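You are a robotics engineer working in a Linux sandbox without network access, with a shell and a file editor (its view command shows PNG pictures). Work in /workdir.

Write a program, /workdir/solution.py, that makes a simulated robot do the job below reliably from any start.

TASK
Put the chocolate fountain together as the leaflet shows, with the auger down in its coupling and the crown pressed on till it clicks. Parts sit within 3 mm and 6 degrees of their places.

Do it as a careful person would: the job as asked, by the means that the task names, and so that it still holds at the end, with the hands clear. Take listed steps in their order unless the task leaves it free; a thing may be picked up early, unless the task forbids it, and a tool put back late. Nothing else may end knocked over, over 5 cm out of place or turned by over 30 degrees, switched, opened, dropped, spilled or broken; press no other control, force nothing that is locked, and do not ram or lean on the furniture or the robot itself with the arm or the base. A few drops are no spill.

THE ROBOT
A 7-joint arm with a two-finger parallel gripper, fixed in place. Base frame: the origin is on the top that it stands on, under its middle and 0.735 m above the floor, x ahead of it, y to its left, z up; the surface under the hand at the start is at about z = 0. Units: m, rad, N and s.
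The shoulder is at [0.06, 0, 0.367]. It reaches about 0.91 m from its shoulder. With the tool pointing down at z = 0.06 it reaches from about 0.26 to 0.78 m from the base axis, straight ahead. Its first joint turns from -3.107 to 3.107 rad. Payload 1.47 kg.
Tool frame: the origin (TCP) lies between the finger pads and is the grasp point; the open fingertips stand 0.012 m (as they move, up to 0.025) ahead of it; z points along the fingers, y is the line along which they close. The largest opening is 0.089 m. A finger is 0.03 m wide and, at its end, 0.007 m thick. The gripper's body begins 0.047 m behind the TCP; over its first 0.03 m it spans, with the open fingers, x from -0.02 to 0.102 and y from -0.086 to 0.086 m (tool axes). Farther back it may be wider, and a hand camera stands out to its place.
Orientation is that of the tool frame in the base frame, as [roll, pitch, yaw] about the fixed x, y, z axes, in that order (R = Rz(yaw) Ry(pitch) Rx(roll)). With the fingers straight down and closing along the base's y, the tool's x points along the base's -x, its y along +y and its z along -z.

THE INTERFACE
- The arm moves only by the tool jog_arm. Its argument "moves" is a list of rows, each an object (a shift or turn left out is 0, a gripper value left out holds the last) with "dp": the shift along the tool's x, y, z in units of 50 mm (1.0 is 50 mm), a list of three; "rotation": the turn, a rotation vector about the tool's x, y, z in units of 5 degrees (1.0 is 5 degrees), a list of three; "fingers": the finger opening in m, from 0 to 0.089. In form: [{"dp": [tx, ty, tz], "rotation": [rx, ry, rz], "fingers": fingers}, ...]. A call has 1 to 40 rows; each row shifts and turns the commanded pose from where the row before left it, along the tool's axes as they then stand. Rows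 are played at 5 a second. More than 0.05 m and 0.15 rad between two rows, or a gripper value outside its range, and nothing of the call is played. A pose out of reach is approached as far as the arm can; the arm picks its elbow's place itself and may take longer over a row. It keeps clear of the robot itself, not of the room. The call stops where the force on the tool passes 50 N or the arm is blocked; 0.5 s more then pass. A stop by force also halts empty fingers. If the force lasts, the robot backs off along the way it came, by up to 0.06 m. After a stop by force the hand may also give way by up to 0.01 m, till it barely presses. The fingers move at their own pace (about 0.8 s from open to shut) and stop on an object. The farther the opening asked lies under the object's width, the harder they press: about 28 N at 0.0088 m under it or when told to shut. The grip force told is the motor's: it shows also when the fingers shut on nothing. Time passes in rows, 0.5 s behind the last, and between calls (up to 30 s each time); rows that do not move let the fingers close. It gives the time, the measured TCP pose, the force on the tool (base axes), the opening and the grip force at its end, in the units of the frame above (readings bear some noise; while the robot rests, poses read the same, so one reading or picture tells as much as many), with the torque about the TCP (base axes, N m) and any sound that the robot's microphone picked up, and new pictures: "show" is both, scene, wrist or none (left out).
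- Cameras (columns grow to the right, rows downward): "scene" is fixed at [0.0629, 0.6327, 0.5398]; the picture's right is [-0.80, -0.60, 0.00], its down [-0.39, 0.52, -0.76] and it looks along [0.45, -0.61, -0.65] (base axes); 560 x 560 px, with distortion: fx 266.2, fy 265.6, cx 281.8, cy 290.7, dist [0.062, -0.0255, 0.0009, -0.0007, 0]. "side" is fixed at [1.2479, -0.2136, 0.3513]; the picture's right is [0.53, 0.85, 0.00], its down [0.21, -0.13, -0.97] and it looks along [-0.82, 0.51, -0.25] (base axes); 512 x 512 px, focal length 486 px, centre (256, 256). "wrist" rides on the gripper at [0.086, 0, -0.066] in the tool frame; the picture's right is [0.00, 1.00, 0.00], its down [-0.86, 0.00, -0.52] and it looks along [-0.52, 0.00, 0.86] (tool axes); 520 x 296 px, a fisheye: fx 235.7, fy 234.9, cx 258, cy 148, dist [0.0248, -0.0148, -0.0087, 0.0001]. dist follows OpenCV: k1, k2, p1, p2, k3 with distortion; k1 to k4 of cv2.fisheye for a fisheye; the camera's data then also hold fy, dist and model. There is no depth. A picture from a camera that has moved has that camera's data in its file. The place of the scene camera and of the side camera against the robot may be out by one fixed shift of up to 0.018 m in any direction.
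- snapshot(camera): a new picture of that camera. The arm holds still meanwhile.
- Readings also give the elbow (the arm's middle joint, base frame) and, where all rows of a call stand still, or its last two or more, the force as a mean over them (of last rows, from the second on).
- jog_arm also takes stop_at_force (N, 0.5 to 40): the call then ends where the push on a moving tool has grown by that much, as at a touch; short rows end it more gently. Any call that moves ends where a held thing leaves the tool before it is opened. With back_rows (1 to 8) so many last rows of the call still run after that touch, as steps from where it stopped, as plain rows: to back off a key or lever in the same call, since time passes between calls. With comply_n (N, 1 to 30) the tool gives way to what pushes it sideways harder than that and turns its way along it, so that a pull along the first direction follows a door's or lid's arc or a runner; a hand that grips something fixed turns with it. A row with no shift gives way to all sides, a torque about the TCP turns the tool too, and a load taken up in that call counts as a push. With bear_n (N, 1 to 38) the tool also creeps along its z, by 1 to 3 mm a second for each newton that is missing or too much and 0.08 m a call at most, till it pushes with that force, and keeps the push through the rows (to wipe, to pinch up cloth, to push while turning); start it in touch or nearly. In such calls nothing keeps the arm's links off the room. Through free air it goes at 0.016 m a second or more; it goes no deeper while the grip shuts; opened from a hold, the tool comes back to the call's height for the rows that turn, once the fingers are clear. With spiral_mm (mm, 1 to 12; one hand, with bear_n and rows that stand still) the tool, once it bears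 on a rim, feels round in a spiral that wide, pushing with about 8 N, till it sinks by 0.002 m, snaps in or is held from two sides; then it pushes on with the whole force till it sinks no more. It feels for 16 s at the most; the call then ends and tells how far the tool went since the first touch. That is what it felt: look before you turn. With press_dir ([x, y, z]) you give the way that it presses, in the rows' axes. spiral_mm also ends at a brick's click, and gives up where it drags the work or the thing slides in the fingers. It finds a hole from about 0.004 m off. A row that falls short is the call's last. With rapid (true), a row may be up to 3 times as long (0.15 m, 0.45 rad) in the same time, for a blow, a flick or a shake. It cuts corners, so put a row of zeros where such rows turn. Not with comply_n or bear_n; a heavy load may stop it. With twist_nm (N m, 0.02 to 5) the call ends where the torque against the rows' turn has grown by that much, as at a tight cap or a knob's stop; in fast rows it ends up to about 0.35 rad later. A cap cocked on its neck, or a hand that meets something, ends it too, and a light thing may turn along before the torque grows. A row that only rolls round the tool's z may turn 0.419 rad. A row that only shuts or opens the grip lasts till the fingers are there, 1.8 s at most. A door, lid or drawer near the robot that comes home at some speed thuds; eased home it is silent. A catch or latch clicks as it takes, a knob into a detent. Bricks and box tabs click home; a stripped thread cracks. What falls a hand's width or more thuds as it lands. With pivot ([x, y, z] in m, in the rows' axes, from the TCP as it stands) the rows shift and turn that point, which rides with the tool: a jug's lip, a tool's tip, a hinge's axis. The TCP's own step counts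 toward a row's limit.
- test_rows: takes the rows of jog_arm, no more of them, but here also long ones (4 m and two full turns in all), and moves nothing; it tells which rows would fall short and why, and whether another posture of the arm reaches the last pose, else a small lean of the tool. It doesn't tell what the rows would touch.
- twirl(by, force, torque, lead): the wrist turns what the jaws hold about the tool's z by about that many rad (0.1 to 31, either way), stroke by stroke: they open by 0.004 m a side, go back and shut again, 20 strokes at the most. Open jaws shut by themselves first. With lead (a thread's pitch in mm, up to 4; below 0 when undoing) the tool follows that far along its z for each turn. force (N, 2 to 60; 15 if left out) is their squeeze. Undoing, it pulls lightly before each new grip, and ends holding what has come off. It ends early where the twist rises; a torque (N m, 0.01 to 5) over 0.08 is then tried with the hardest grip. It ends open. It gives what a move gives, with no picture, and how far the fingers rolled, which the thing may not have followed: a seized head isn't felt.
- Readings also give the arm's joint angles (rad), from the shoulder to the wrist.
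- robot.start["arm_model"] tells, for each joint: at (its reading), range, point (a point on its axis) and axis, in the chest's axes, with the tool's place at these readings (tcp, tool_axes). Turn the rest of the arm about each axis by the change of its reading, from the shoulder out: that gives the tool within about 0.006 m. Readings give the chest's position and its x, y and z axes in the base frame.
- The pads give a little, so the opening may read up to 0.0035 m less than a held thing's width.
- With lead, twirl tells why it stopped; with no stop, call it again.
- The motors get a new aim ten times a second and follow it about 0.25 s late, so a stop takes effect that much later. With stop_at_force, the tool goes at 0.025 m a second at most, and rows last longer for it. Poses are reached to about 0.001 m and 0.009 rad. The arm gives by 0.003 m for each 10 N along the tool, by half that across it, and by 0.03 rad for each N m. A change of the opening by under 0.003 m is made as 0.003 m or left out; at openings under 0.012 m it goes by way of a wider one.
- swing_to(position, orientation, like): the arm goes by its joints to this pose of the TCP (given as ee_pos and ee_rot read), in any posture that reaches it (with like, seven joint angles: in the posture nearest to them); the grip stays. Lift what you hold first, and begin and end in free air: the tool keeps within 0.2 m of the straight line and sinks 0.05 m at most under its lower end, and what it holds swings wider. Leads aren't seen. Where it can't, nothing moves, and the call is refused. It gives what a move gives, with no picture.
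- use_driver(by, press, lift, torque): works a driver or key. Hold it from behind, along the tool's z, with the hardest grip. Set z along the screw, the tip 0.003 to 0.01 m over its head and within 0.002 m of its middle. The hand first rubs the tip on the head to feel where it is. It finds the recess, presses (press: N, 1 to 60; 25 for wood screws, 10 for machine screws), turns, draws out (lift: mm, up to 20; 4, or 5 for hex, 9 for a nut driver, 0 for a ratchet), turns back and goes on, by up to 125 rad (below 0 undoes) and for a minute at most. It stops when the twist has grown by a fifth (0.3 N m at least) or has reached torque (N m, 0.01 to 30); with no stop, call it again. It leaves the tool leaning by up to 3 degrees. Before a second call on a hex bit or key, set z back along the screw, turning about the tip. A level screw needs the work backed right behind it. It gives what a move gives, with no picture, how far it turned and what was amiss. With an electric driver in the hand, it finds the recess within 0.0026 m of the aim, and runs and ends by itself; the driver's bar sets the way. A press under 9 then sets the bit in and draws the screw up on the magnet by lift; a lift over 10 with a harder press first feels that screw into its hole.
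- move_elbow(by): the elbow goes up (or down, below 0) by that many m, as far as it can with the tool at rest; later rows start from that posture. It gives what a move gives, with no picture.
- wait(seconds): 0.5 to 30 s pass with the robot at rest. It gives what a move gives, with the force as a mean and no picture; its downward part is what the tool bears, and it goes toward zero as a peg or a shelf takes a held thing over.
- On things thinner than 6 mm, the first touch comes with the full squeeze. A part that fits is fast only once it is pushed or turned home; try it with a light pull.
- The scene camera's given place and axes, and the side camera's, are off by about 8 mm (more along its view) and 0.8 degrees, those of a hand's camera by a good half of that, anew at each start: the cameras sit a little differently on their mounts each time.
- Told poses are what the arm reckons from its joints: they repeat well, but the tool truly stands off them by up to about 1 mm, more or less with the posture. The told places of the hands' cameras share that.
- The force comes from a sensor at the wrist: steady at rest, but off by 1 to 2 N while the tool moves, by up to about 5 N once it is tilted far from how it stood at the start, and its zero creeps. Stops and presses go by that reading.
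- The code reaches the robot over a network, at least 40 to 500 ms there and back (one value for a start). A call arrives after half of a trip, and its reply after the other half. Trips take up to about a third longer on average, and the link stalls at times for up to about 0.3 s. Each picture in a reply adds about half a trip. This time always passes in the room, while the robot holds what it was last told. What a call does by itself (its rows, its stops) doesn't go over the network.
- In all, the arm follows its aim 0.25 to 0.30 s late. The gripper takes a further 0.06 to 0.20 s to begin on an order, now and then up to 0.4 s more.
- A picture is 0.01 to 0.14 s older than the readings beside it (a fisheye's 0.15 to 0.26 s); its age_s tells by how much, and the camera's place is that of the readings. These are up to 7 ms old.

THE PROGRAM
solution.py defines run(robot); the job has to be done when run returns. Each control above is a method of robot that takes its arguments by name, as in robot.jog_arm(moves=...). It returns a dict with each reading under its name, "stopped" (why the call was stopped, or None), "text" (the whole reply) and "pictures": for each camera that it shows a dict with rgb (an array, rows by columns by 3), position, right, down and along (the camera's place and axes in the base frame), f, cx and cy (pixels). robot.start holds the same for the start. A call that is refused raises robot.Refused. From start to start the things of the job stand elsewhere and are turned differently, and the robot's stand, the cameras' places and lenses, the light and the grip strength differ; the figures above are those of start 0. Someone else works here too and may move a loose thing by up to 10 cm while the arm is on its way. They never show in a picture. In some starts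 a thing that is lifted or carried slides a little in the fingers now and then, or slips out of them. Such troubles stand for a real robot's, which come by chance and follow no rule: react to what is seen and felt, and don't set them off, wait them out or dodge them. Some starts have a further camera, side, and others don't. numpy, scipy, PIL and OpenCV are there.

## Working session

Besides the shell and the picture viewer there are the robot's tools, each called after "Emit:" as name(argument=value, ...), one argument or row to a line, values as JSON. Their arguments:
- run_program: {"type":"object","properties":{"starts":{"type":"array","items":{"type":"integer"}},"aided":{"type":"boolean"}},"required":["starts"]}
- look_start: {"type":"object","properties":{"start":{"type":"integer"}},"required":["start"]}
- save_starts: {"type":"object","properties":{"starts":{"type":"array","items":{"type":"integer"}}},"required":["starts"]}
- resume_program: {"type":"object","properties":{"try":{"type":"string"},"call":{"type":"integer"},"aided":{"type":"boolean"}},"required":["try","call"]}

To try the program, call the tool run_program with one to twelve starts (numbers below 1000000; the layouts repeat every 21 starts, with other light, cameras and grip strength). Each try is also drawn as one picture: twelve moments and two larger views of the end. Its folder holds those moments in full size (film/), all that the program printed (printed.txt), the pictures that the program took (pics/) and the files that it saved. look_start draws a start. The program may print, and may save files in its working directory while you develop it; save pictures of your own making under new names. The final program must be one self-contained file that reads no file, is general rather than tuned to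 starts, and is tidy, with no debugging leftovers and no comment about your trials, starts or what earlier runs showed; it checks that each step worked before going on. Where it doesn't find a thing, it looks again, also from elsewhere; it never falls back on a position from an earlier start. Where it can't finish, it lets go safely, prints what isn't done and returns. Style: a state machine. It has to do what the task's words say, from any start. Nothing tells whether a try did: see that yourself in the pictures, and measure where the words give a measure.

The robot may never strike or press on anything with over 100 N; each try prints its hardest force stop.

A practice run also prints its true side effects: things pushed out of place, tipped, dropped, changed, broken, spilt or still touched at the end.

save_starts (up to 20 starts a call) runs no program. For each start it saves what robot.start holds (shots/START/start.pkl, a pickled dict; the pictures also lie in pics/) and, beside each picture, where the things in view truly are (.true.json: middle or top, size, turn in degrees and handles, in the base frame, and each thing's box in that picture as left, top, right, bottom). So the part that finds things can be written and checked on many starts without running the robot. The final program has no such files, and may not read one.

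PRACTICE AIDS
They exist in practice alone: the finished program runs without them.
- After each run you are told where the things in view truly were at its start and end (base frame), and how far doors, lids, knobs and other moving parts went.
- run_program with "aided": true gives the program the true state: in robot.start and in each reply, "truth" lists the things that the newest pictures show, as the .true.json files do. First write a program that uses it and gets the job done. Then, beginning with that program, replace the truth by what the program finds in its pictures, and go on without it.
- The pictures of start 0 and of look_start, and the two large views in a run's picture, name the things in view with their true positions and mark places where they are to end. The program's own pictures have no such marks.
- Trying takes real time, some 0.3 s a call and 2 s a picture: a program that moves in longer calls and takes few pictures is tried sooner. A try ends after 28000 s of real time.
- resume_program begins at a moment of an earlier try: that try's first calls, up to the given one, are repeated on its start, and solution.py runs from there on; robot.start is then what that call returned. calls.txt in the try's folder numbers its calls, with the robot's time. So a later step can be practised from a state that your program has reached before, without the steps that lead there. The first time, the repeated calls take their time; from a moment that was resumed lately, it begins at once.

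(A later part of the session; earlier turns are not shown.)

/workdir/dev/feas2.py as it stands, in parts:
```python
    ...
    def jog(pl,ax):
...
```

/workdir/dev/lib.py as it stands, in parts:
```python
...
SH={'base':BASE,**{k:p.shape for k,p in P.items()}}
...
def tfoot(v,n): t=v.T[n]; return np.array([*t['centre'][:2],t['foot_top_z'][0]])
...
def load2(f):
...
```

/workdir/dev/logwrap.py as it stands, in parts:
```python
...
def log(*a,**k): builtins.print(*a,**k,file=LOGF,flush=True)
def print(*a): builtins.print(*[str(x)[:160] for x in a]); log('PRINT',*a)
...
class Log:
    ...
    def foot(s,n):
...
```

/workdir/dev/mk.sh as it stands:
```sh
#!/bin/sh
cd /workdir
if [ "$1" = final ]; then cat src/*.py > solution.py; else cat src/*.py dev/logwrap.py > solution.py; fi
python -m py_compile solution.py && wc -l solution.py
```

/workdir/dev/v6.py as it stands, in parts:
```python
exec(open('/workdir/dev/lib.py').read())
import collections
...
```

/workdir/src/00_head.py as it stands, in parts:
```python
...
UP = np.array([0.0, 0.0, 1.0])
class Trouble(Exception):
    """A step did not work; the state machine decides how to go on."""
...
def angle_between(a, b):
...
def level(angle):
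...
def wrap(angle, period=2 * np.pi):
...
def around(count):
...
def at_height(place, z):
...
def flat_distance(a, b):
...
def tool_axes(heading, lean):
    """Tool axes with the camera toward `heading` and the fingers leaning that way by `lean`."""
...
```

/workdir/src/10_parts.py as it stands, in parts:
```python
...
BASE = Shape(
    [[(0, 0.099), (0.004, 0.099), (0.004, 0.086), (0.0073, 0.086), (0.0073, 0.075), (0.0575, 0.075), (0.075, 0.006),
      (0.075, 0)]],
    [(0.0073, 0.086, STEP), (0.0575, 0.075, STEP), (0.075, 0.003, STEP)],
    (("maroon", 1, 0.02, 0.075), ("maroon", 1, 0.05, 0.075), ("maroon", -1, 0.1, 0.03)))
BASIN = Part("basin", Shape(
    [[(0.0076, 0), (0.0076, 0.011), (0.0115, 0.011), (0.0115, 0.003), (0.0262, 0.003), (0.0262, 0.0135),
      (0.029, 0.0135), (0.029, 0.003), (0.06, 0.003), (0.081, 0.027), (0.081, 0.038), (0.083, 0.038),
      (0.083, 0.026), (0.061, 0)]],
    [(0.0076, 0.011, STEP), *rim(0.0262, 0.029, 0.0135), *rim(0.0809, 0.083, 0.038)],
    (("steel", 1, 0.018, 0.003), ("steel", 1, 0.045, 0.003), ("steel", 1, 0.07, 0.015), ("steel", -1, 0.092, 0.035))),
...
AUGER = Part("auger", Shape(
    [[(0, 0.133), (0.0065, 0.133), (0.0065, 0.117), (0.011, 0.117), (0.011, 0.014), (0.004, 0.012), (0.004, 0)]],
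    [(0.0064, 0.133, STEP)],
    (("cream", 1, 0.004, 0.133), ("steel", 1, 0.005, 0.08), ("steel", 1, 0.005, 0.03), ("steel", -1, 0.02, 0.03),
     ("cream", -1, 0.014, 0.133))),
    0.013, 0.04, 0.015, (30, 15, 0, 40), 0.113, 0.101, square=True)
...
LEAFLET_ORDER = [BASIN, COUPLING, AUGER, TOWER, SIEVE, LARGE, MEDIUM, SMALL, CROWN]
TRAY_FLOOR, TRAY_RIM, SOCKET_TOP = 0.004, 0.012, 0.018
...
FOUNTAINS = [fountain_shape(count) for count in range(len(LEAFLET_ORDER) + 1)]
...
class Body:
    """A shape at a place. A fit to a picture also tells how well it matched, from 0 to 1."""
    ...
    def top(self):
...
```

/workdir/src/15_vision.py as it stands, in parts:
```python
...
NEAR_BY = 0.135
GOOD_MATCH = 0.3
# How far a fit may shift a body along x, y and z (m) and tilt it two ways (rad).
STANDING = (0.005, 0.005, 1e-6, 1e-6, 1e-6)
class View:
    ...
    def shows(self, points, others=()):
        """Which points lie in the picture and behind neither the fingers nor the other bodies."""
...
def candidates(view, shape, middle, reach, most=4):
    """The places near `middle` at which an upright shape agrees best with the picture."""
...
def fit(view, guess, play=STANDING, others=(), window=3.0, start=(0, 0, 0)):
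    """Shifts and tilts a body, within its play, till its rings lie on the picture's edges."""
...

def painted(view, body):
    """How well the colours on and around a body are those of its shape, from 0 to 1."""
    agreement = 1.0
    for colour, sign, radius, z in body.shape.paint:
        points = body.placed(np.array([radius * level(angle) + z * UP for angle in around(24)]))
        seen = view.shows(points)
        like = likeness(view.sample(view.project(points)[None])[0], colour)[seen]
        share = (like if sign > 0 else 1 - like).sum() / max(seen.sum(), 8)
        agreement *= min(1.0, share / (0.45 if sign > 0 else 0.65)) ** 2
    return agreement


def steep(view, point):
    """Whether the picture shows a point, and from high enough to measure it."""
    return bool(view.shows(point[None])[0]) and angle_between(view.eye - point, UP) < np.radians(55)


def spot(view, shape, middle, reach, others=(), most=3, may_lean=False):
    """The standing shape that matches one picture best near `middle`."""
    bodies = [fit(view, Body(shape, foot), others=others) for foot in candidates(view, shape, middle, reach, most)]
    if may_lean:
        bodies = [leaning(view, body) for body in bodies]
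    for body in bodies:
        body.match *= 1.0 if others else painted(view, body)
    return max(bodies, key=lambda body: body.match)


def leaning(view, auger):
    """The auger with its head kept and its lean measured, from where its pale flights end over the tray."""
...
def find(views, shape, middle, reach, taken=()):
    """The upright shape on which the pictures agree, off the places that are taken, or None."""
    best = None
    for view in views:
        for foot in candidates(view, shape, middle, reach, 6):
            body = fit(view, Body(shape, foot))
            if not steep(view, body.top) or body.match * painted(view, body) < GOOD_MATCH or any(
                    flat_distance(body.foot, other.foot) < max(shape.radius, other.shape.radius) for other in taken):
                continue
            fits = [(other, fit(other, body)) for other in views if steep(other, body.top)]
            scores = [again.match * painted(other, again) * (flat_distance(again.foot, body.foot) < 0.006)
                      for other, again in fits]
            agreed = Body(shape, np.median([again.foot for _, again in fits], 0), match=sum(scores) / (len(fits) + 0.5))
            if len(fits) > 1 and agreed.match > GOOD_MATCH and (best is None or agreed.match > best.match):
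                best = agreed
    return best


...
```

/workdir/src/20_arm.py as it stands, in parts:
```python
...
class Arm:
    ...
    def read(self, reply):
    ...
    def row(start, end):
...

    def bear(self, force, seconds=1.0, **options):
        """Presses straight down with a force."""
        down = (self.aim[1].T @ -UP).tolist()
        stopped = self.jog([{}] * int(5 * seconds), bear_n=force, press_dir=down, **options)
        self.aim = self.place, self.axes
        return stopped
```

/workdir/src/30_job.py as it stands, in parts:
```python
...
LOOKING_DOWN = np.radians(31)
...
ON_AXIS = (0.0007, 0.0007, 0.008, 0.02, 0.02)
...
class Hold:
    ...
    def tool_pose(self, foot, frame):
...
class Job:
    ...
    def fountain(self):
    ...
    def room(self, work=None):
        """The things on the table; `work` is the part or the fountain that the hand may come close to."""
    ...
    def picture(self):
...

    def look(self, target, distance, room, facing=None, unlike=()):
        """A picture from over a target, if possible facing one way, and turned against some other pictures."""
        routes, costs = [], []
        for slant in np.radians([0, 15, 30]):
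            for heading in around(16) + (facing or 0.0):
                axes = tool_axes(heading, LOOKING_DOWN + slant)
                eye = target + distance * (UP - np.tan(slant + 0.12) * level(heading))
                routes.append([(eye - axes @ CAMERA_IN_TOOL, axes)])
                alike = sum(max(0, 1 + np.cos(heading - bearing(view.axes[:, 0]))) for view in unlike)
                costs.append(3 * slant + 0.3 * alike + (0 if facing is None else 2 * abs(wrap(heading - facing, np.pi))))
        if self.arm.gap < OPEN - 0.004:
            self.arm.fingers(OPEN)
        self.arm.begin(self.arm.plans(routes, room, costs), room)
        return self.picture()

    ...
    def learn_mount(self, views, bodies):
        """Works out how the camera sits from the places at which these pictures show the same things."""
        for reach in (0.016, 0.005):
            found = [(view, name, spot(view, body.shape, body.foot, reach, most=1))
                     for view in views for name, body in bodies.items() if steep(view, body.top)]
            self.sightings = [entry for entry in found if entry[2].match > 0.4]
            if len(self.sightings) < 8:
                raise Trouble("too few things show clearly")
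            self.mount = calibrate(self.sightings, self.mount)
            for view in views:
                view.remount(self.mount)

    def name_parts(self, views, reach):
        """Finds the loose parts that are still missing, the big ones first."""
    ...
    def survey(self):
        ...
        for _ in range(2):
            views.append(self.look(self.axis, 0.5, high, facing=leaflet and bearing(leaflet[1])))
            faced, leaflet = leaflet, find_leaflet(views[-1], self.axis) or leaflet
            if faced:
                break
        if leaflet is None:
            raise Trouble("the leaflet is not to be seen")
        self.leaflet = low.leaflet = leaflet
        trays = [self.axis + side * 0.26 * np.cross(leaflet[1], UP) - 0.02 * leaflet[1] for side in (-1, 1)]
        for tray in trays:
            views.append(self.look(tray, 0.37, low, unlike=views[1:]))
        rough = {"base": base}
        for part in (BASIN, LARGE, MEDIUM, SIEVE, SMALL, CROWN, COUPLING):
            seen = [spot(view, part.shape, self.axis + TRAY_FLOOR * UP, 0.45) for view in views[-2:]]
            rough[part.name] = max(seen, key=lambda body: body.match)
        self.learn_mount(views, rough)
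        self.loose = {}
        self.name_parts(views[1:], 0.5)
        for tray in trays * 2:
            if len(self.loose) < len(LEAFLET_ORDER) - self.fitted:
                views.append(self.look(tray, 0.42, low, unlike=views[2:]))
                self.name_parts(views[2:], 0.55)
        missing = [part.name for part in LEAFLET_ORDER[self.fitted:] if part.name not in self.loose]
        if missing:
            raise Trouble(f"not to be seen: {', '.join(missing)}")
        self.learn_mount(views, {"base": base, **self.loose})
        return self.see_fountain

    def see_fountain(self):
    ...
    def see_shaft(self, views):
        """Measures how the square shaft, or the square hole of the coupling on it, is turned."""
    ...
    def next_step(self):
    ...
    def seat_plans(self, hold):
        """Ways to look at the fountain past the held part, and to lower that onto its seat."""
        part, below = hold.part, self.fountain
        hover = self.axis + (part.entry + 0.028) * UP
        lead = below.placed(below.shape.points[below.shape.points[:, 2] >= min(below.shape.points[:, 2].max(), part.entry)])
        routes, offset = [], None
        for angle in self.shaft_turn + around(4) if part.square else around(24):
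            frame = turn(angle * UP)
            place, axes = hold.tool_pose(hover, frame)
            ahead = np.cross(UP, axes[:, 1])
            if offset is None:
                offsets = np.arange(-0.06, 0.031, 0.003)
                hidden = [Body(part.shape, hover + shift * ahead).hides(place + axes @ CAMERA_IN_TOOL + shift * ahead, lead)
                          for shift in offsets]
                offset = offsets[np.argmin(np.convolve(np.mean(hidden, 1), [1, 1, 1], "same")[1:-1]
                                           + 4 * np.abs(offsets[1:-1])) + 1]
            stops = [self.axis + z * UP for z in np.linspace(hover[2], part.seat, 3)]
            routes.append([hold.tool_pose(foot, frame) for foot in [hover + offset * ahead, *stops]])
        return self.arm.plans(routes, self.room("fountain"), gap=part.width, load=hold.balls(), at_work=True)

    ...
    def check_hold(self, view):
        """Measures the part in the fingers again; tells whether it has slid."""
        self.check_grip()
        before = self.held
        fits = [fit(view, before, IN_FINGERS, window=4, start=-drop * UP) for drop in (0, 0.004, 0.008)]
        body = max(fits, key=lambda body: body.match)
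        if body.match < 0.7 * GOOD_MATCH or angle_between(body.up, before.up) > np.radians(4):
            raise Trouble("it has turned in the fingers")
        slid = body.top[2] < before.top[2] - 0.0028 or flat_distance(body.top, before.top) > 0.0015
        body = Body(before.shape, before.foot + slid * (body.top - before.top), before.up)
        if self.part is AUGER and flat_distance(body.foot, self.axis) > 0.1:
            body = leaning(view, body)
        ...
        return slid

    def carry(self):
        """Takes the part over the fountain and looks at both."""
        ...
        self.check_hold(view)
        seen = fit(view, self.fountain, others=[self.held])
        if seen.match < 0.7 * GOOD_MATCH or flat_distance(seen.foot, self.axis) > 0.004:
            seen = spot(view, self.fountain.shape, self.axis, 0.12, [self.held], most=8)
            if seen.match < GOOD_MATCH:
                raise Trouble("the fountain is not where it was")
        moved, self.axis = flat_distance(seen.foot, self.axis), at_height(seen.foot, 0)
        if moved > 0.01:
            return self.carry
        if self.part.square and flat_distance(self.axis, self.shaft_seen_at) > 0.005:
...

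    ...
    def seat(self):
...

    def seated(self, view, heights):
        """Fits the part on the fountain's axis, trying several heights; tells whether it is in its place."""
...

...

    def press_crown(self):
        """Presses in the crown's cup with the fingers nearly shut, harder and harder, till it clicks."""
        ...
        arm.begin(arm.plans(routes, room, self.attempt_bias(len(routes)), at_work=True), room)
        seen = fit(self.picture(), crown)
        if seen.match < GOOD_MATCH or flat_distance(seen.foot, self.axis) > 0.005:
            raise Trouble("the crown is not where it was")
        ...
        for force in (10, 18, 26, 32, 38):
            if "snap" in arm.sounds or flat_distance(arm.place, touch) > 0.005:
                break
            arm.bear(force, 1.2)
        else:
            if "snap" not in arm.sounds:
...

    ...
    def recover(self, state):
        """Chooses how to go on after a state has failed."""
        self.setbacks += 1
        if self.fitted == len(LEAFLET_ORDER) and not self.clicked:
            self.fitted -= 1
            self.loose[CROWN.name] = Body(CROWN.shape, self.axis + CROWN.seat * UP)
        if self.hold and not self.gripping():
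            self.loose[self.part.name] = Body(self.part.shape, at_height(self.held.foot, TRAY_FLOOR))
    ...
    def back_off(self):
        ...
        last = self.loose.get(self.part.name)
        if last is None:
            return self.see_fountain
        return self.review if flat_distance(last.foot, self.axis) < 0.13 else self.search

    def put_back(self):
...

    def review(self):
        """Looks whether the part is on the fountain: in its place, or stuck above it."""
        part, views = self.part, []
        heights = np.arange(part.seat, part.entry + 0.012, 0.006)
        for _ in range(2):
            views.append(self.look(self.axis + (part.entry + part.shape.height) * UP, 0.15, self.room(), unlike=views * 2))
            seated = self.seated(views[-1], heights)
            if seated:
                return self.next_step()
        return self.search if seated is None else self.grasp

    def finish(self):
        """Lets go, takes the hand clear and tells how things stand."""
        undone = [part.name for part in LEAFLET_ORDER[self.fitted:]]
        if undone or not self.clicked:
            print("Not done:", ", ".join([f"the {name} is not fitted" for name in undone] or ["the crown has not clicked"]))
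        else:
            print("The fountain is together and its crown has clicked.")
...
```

```bash
cd /workdir && python - <<'E'
def sub(p,pairs):
    s=open(p).read()
    for a,b in pairs:
        assert s.count(a)==1,(p,a,s.count(a))
        s=s.replace(a,b)
    open(p,'w').write(s)
sub('src/15_vision.py',[
('''def painted(view, body):''','''def best_of(bodies):
    return max(bodies, key=lambda body: body.match)


def refit(view, guess, others=()):
    """The best of the fits that begin at a standing body's place and a little way around it."""
    starts = [0 * UP] + [0.004 * level(angle) for angle in around(6)]
    return best_of(fit(view, guess, others=others, start=start) for start in starts)


def painted(view, body):'''),
('''def steep(view, point):''','''def steep(view, point, others=()):'''),
('''bool(view.shows(point[None])[0])''','''bool(view.shows(point[None], others)[0])'''),
('''    return max(bodies, key=lambda body: body.match)


def leaning''','''    return best_of(bodies)


def leaning'''),
('''candidates(view, shape, middle, reach, 6)''','''candidates(view, shape, middle, reach, 8)'''),
('''for other in views if steep(other, body.top)]''','''for other in views if steep(other, body.top, taken)]'''),
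])
sub('src/20_arm.py',[
('''    def bear(self, force, seconds=1.0, **options):
        """Presses straight down with a force."""
        down = (self.aim[1].T @ -UP).tolist()
        stopped = self.jog([{}] * int(5 * seconds), bear_n=force, press_dir=down, **options)
''','''    def bear(self, force, aside=0 * UP, **options):
        """Presses straight down with a force, while the tool shifts aside."""
        place, axes = self.aim
        rows = [self.row(self.aim, (place + aside / 3, axes))] * 3 + [{}] * 3
        stopped = self.jog(rows, bear_n=force, press_dir=(axes.T @ -UP).tolist(), **options)
'''),
])
s=open('src/30_job.py').read()
a=s.index('    def seated(self, view, heights):'); b=s.index('    def press_crown(self):')
s=s[:a]+'''    def in_place(self, body):
        return abs(body.foot[2] - self.part.seat) < 0.0055 and angle_between(body.up, UP) < np.radians(5)

    def on_axis(self, view, heights):
        """The part as it shows best on the fountain's axis, tried at several heights."""
        fits = [fit(view, Body(self.part.shape, self.axis + z * UP), ON_AXIS, [self.fountain], window=4) for z in heights]
        return max(fits, key=lambda body: body.match + MATCH_NOISE * self.in_place(body))

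    def count_in(self, views):
        """Takes the part as fitted."""
        self.loose.pop(self.part.name, None)
        self.fitted, self.setbacks = self.fitted + 1, 0
        if self.part is AUGER:
            self.see_shaft(views)
        return self.next_step()

    def inspect(self):
        """Checks in a picture that the part sits where the leaflet shows it."""
        view = self.picture()
        whole = refit(view, Body(FOUNTAINS[self.fitted + 1], self.axis))
        if whole.match > GOOD_MATCH:
            self.axis = at_height(whole.foot, 0)
            body = self.on_axis(view, [self.part.seat, self.part.seat + 0.012])
            if body.match > GOOD_MATCH and self.in_place(body):
                return self.count_in([view])
        return self.review

'''+s[b:]
a=s.index('    def review(self):'); b=s.index('    def finish(self):')
s=s[:a]+'''    def review(self):
        """Looks from two sides whether the part is on the fountain: in its place, or stuck above it."""
        part, views = self.part, []
        for _ in range(2):
            views.append(self.look(self.axis + (part.entry + part.shape.height) * UP, 0.14, self.room(),
                                   unlike=views * 2, slant=np.radians(15)))
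        whole = best_of(spot(view, shape, self.axis, 0.1) for view in views for shape in FOUNTAINS[self.fitted:][:2])
        if whole.match < GOOD_MATCH:
            return self.see_fountain
        self.axis = at_height(whole.foot, 0)
        first, second = (self.on_axis(view, np.arange(part.seat, part.entry + 0.012, 0.006)) for view in views)
        if first.match + second.match < 2 * CLEAR_MATCH or abs(first.foot[2] - second.foot[2]) > 0.006:
            return self.search
        self.loose[part.name] = best_of([first, second])
        return self.count_in(views) if self.in_place(self.loose[part.name]) else self.grasp

'''+s[b:]
open('src/30_job.py','w').write(s)
sub('src/15_vision.py',[('GOOD_MATCH = 0.3\n','GOOD_MATCH, CLEAR_MATCH, MATCH_NOISE = 0.3, 0.42, 0.08\n')])
sub('src/30_job.py',[
('''facing=None, unlike=()):''','''facing=None, unlike=(), slant=0.0):'''),
('''        for slant in np.radians([0, 15, 30]):
            for heading in around(16) + (facing or 0.0):
                axes = tool_axes(heading, LOOKING_DOWN + slant)
                eye = target + distance * (UP - np.tan(slant + 0.12) * level(heading))''','''        for lean in np.radians([0, 15, 30]):
            for heading in around(16) + (facing or 0.0):
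                axes = tool_axes(heading, LOOKING_DOWN + lean)
                eye = target + distance * (UP - np.tan(lean + 0.12) * level(heading))'''),
('''                costs.append(3 * slant + 0.3 * alike + (0 if facing is None else 2 * abs(wrap(heading - facing, np.pi))))''',
'''                askew = 0 if facing is None else abs(wrap(heading - facing, np.pi))
                costs.append(3 * abs(lean - slant) + 0.3 * alike + 2 * askew)'''),
('''entry[2].match > 0.4]''','''entry[2].match > CLEAR_MATCH]'''),
('''        trays = [self.axis + side * 0.26 * np.cross(leaflet[1], UP) - 0.02 * leaflet[1] for side in (-1, 1)]
        for tray in trays:
            views.append(self.look(tray, 0.37, low, unlike=views[1:]))
''','''        along = np.cross(leaflet[1], UP)
        for way in (-0.26, 0.26):
            views.append(self.look(self.axis + way * along - 0.02 * leaflet[1], 0.37, low, unlike=views[1:]))
'''),
('''            seen = [spot(view, part.shape, self.axis + TRAY_FLOOR * UP, 0.45) for view in views[-2:]]
            rough[part.name] = max(seen, key=lambda body: body.match)
''','''            rough[part.name] = best_of(spot(view, part.shape, self.axis + TRAY_FLOOR * UP, 0.45) for view in views[-2:])
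'''),
('''        for tray in trays * 2:
            if len(self.loose) < len(LEAFLET_ORDER) - self.fitted:
                views.append(self.look(tray, 0.42, low, unlike=views[2:]))
                self.name_parts(views[2:], 0.55)
''','''        for way in (-0.16, 0.16, 0.32, -0.32):
            if len(self.loose) < len(LEAFLET_ORDER) - self.fitted:
                views.append(self.look(self.axis + way * along, 0.44, low, unlike=views[2:]))
                self.name_parts(views[1:], 0.55)
'''),
('''        self.learn_mount(views, {"base": base, **self.loose})
''','''        self.learn_mount(views, {"base": base, **self.loose})
        self.axis = at_height(spot(views[1], BASE, self.axis, 0.02).foot, 0)
'''),
('''        """Ways to look at the fountain past the held part, and to lower that onto its seat."""''',
 '''        """Ways to look at the fountain past the held part (beside the wide basin), and to lower that onto its seat."""'''),
('''            routes.append([hold.tool_pose(foot, frame) for foot in [hover + offset * ahead, *stops]])
''','''            lookouts = [side * axes[:, 1] + 0.02 * UP for side in (-0.125, 0.125)] if part is BASIN else [offset * ahead]
            routes += [[hold.tool_pose(foot, frame) for foot in [hover + lookout, *stops]] for lookout in lookouts]
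'''),
('''        body = max(fits, key=lambda body: body.match)
        if body.match < 0.7 * GOOD_MATCH or angle''','''        body = max(fits, key=lambda body: body.match + MATCH_NOISE * (abs(body.top[2] - before.top[2]) < 0.0028))
        if body.match < 0.7 * GOOD_MATCH or angle'''),
('''        seen = fit(view, self.fountain, others=[self.held])
        if seen.match < 0.7 * GOOD_MATCH or flat_distance(seen.foot, self.axis) > 0.004:
            seen = spot(view, self.fountain.shape, self.axis, 0.12, [self.held], most=8)
            if seen.match < GOOD_MATCH:
                raise Trouble("the fountain is not where it was")
        moved, self.axis = flat_distance(seen.foot, self.axis), at_height(seen.foot, 0)
        if moved > 0.01:
''','''        seen = refit(view, self.fountain, [self.held])
        if seen.match < CLEAR_MATCH:
            elsewhere = spot(view, self.fountain.shape, self.axis, 0.12, [self.held], most=8)
            seen = elsewhere if elsewhere.match > seen.match + MATCH_NOISE else seen
        if seen.match < GOOD_MATCH:
            raise Trouble("the fountain is not where it was")
        moved, self.axis = flat_distance(seen.foot, self.axis), at_height(seen.foot, 0)
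        if moved > 0.005:
'''),
('''        seen = fit(self.picture(), crown)
''','''        seen = refit(self.picture(), crown)
'''),
('''            if "snap" in arm.sounds or flat_distance(arm.place, touch) > 0.005:
                break
            arm.bear(force, 1.2)
''','''            if "snap" in arm.sounds or flat_distance(arm.place, touch) > 0.006:
                break
            arm.bear(force, at_height(touch - arm.place, 0))
'''),
('''        if last is None:
            return self.see_fountain
        return self.review if flat_distance(last.foot, self.axis) < 0.13 else self.search
''','''        return self.review if last is None or flat_distance(last.foot, self.axis) < 0.13 else self.search
'''),
])
E
cat > dev/v7.py <<'E'
exec(open('/workdir/dev/lib.py').read())
import collections
R=collections.defaultdict(list); K=list(P)
for f in sorted(glob.glob('runs/%s_start*/*_carry_*.pkl'%sys.argv[1])):
    v=load2(f); k=f.split('_')[-1][:-4]; i=K.index(k); ax=at_height(tfoot(v,'base'),0)
    c=np.array(v.T[k]['centre']); held=Body(SH[k],c-SH[k].height/2*UP)
    b=refit(v,Body(FOUNTAINS[i],ax+[0.001,-0.001,0]),[held])
    w=[refit(v,Body(FOUNTAINS[i],ax+0.04*level(a)),[held]).match for a in around(3)]
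    R[k].append((b.match,flat_distance(b.foot,ax)*1000,max(w)))
for k in K:
    v=np.array(R[k]); print(f'{k:9s}',len(v),'match',np.percentile(v[:,0],[0,10,50]),'err',np.percentile(v[:,1],[50,90,100]),'wrong place',np.percentile(v[:,2],[50,100]))
E
export OMP_NUM_THREADS=1; python dev/v7.py '01[345]' & python dev/feas2.py 0 1 3 4 7 18 2>&1 | tail -12 | cut -c1-250; wait
```

```text
0 9s bas 2:30>4:13|cou 2:27>3:13|aug 1:32>2:23|tow 1:25>2:22|sie 2:39>2:19|lar 3:11>2:22|med 2:16>2:21|sma 2:11>2:18|cro 2:34>2:22
1 9s bas 2:2>3:22|cou 2:27>2:13|aug 1:32>2:23|tow 1:26>2:22|sie 2:39>2:19|lar 3:11>2:22|med 2:16>2:21|sma 2:11>2:18|cro 2:34>1:22
3 8s bas 2:40>4:22|cou 3:21>3:13|aug 1:28>3:23|tow 1:26>2:22|sie 2:39>2:19|lar 3:11>2:22|med 2:16>2:21|sma 2:11>2:18|cro 1:30>1:22
4 9s bas 2:30>4:13|cou 2:27>3:13|aug 1:32>2:23|tow 1:25>2:22|sie 2:39>2:19|lar 3:11>2:22|med 2:16>2:21|sma 2:11>2:18|cro 2:34>2:22
7 10s bas 2:42>4:1|cou 2:27>2:13|aug 1:32>2:23|tow 1:25>2:22|sie 2:39>2:19|lar 2:11>2:22|med 2:16>3:21|sma 2:11>2:18|cro 2:34>1:22
18 11s bas 1:43>3:22|cou 2:12>4:4|aug 1:32>2:23|tow 1:32>2:22|sie 2:18>2:19|lar 2:6>2:22|med 2:16>3:21|sma 3:11>3:18|cro 2:21>2:13
basin     13 match [0.   0.12 0.68] err [1.41 2.63 6.99] wrong place [0. 0.]
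coupling  12 match [0.48 0.5  0.58] err [1.33 2.1  2.16] wrong place [0.11 0.2 ]
auger     12 match [0.67 0.68 0.74] err [0.8  1.32 1.45] wrong place [0.13 0.15]
tower     10 match [0.36 0.42 0.54] err [0.69 1.68 2.1 ] wrong place [0.15 0.16]
sieve     10 match [0.42 0.42 0.47] err [1.09 1.76 2.11] wrong place [0.27 0.33]
large     10 match [0.37 0.42 0.47] err [1.27 2.01 2.52] wrong place [0.3  0.34]
medium    10 match [0.38 0.4  0.49] err [0.99 1.48 1.67] wrong place [0.3  0.37]
small     10 match [0.54 0.55 0.6 ] err [1.06 1.55 1.82] wrong place [0.24 0.27]
crown     10 match [0.59 0.59 0.63] err [0.96 1.72 2.05] wrong place [0.25 0.32]
```

```bash
cd /workdir && python - <<'E'
p='src/30_job.py'; s=open(p).read()
a='''        self.setbacks += 1
        if self.fitted == len(LEAFLET_ORDER) and not self.clicked:
'''
b='''        self.setbacks += 1
        if self.clicked:
            return self.finish
        if self.fitted == len(LEAFLET_ORDER):
'''
assert a in s; open(p,'w').write(s.replace(a,b))
E
dev/mk.sh; cat > dev/sum.sh <<'E'
#!/bin/sh
cd /workdir
for d in runs/$1_start*; do echo "== $d"; grep -E "^(PRINT|EVENT|  REFUSED|Traceback)" $d/log.txt | grep -vE "EVENT moved crown|has clicked" | grep -vE "EVENT inhand.*None$" | cut -c1-${2:-170} | head -${3:-8}; done
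E
chmod +x dev/sum.sh
```

```text
1499 solution.py
```

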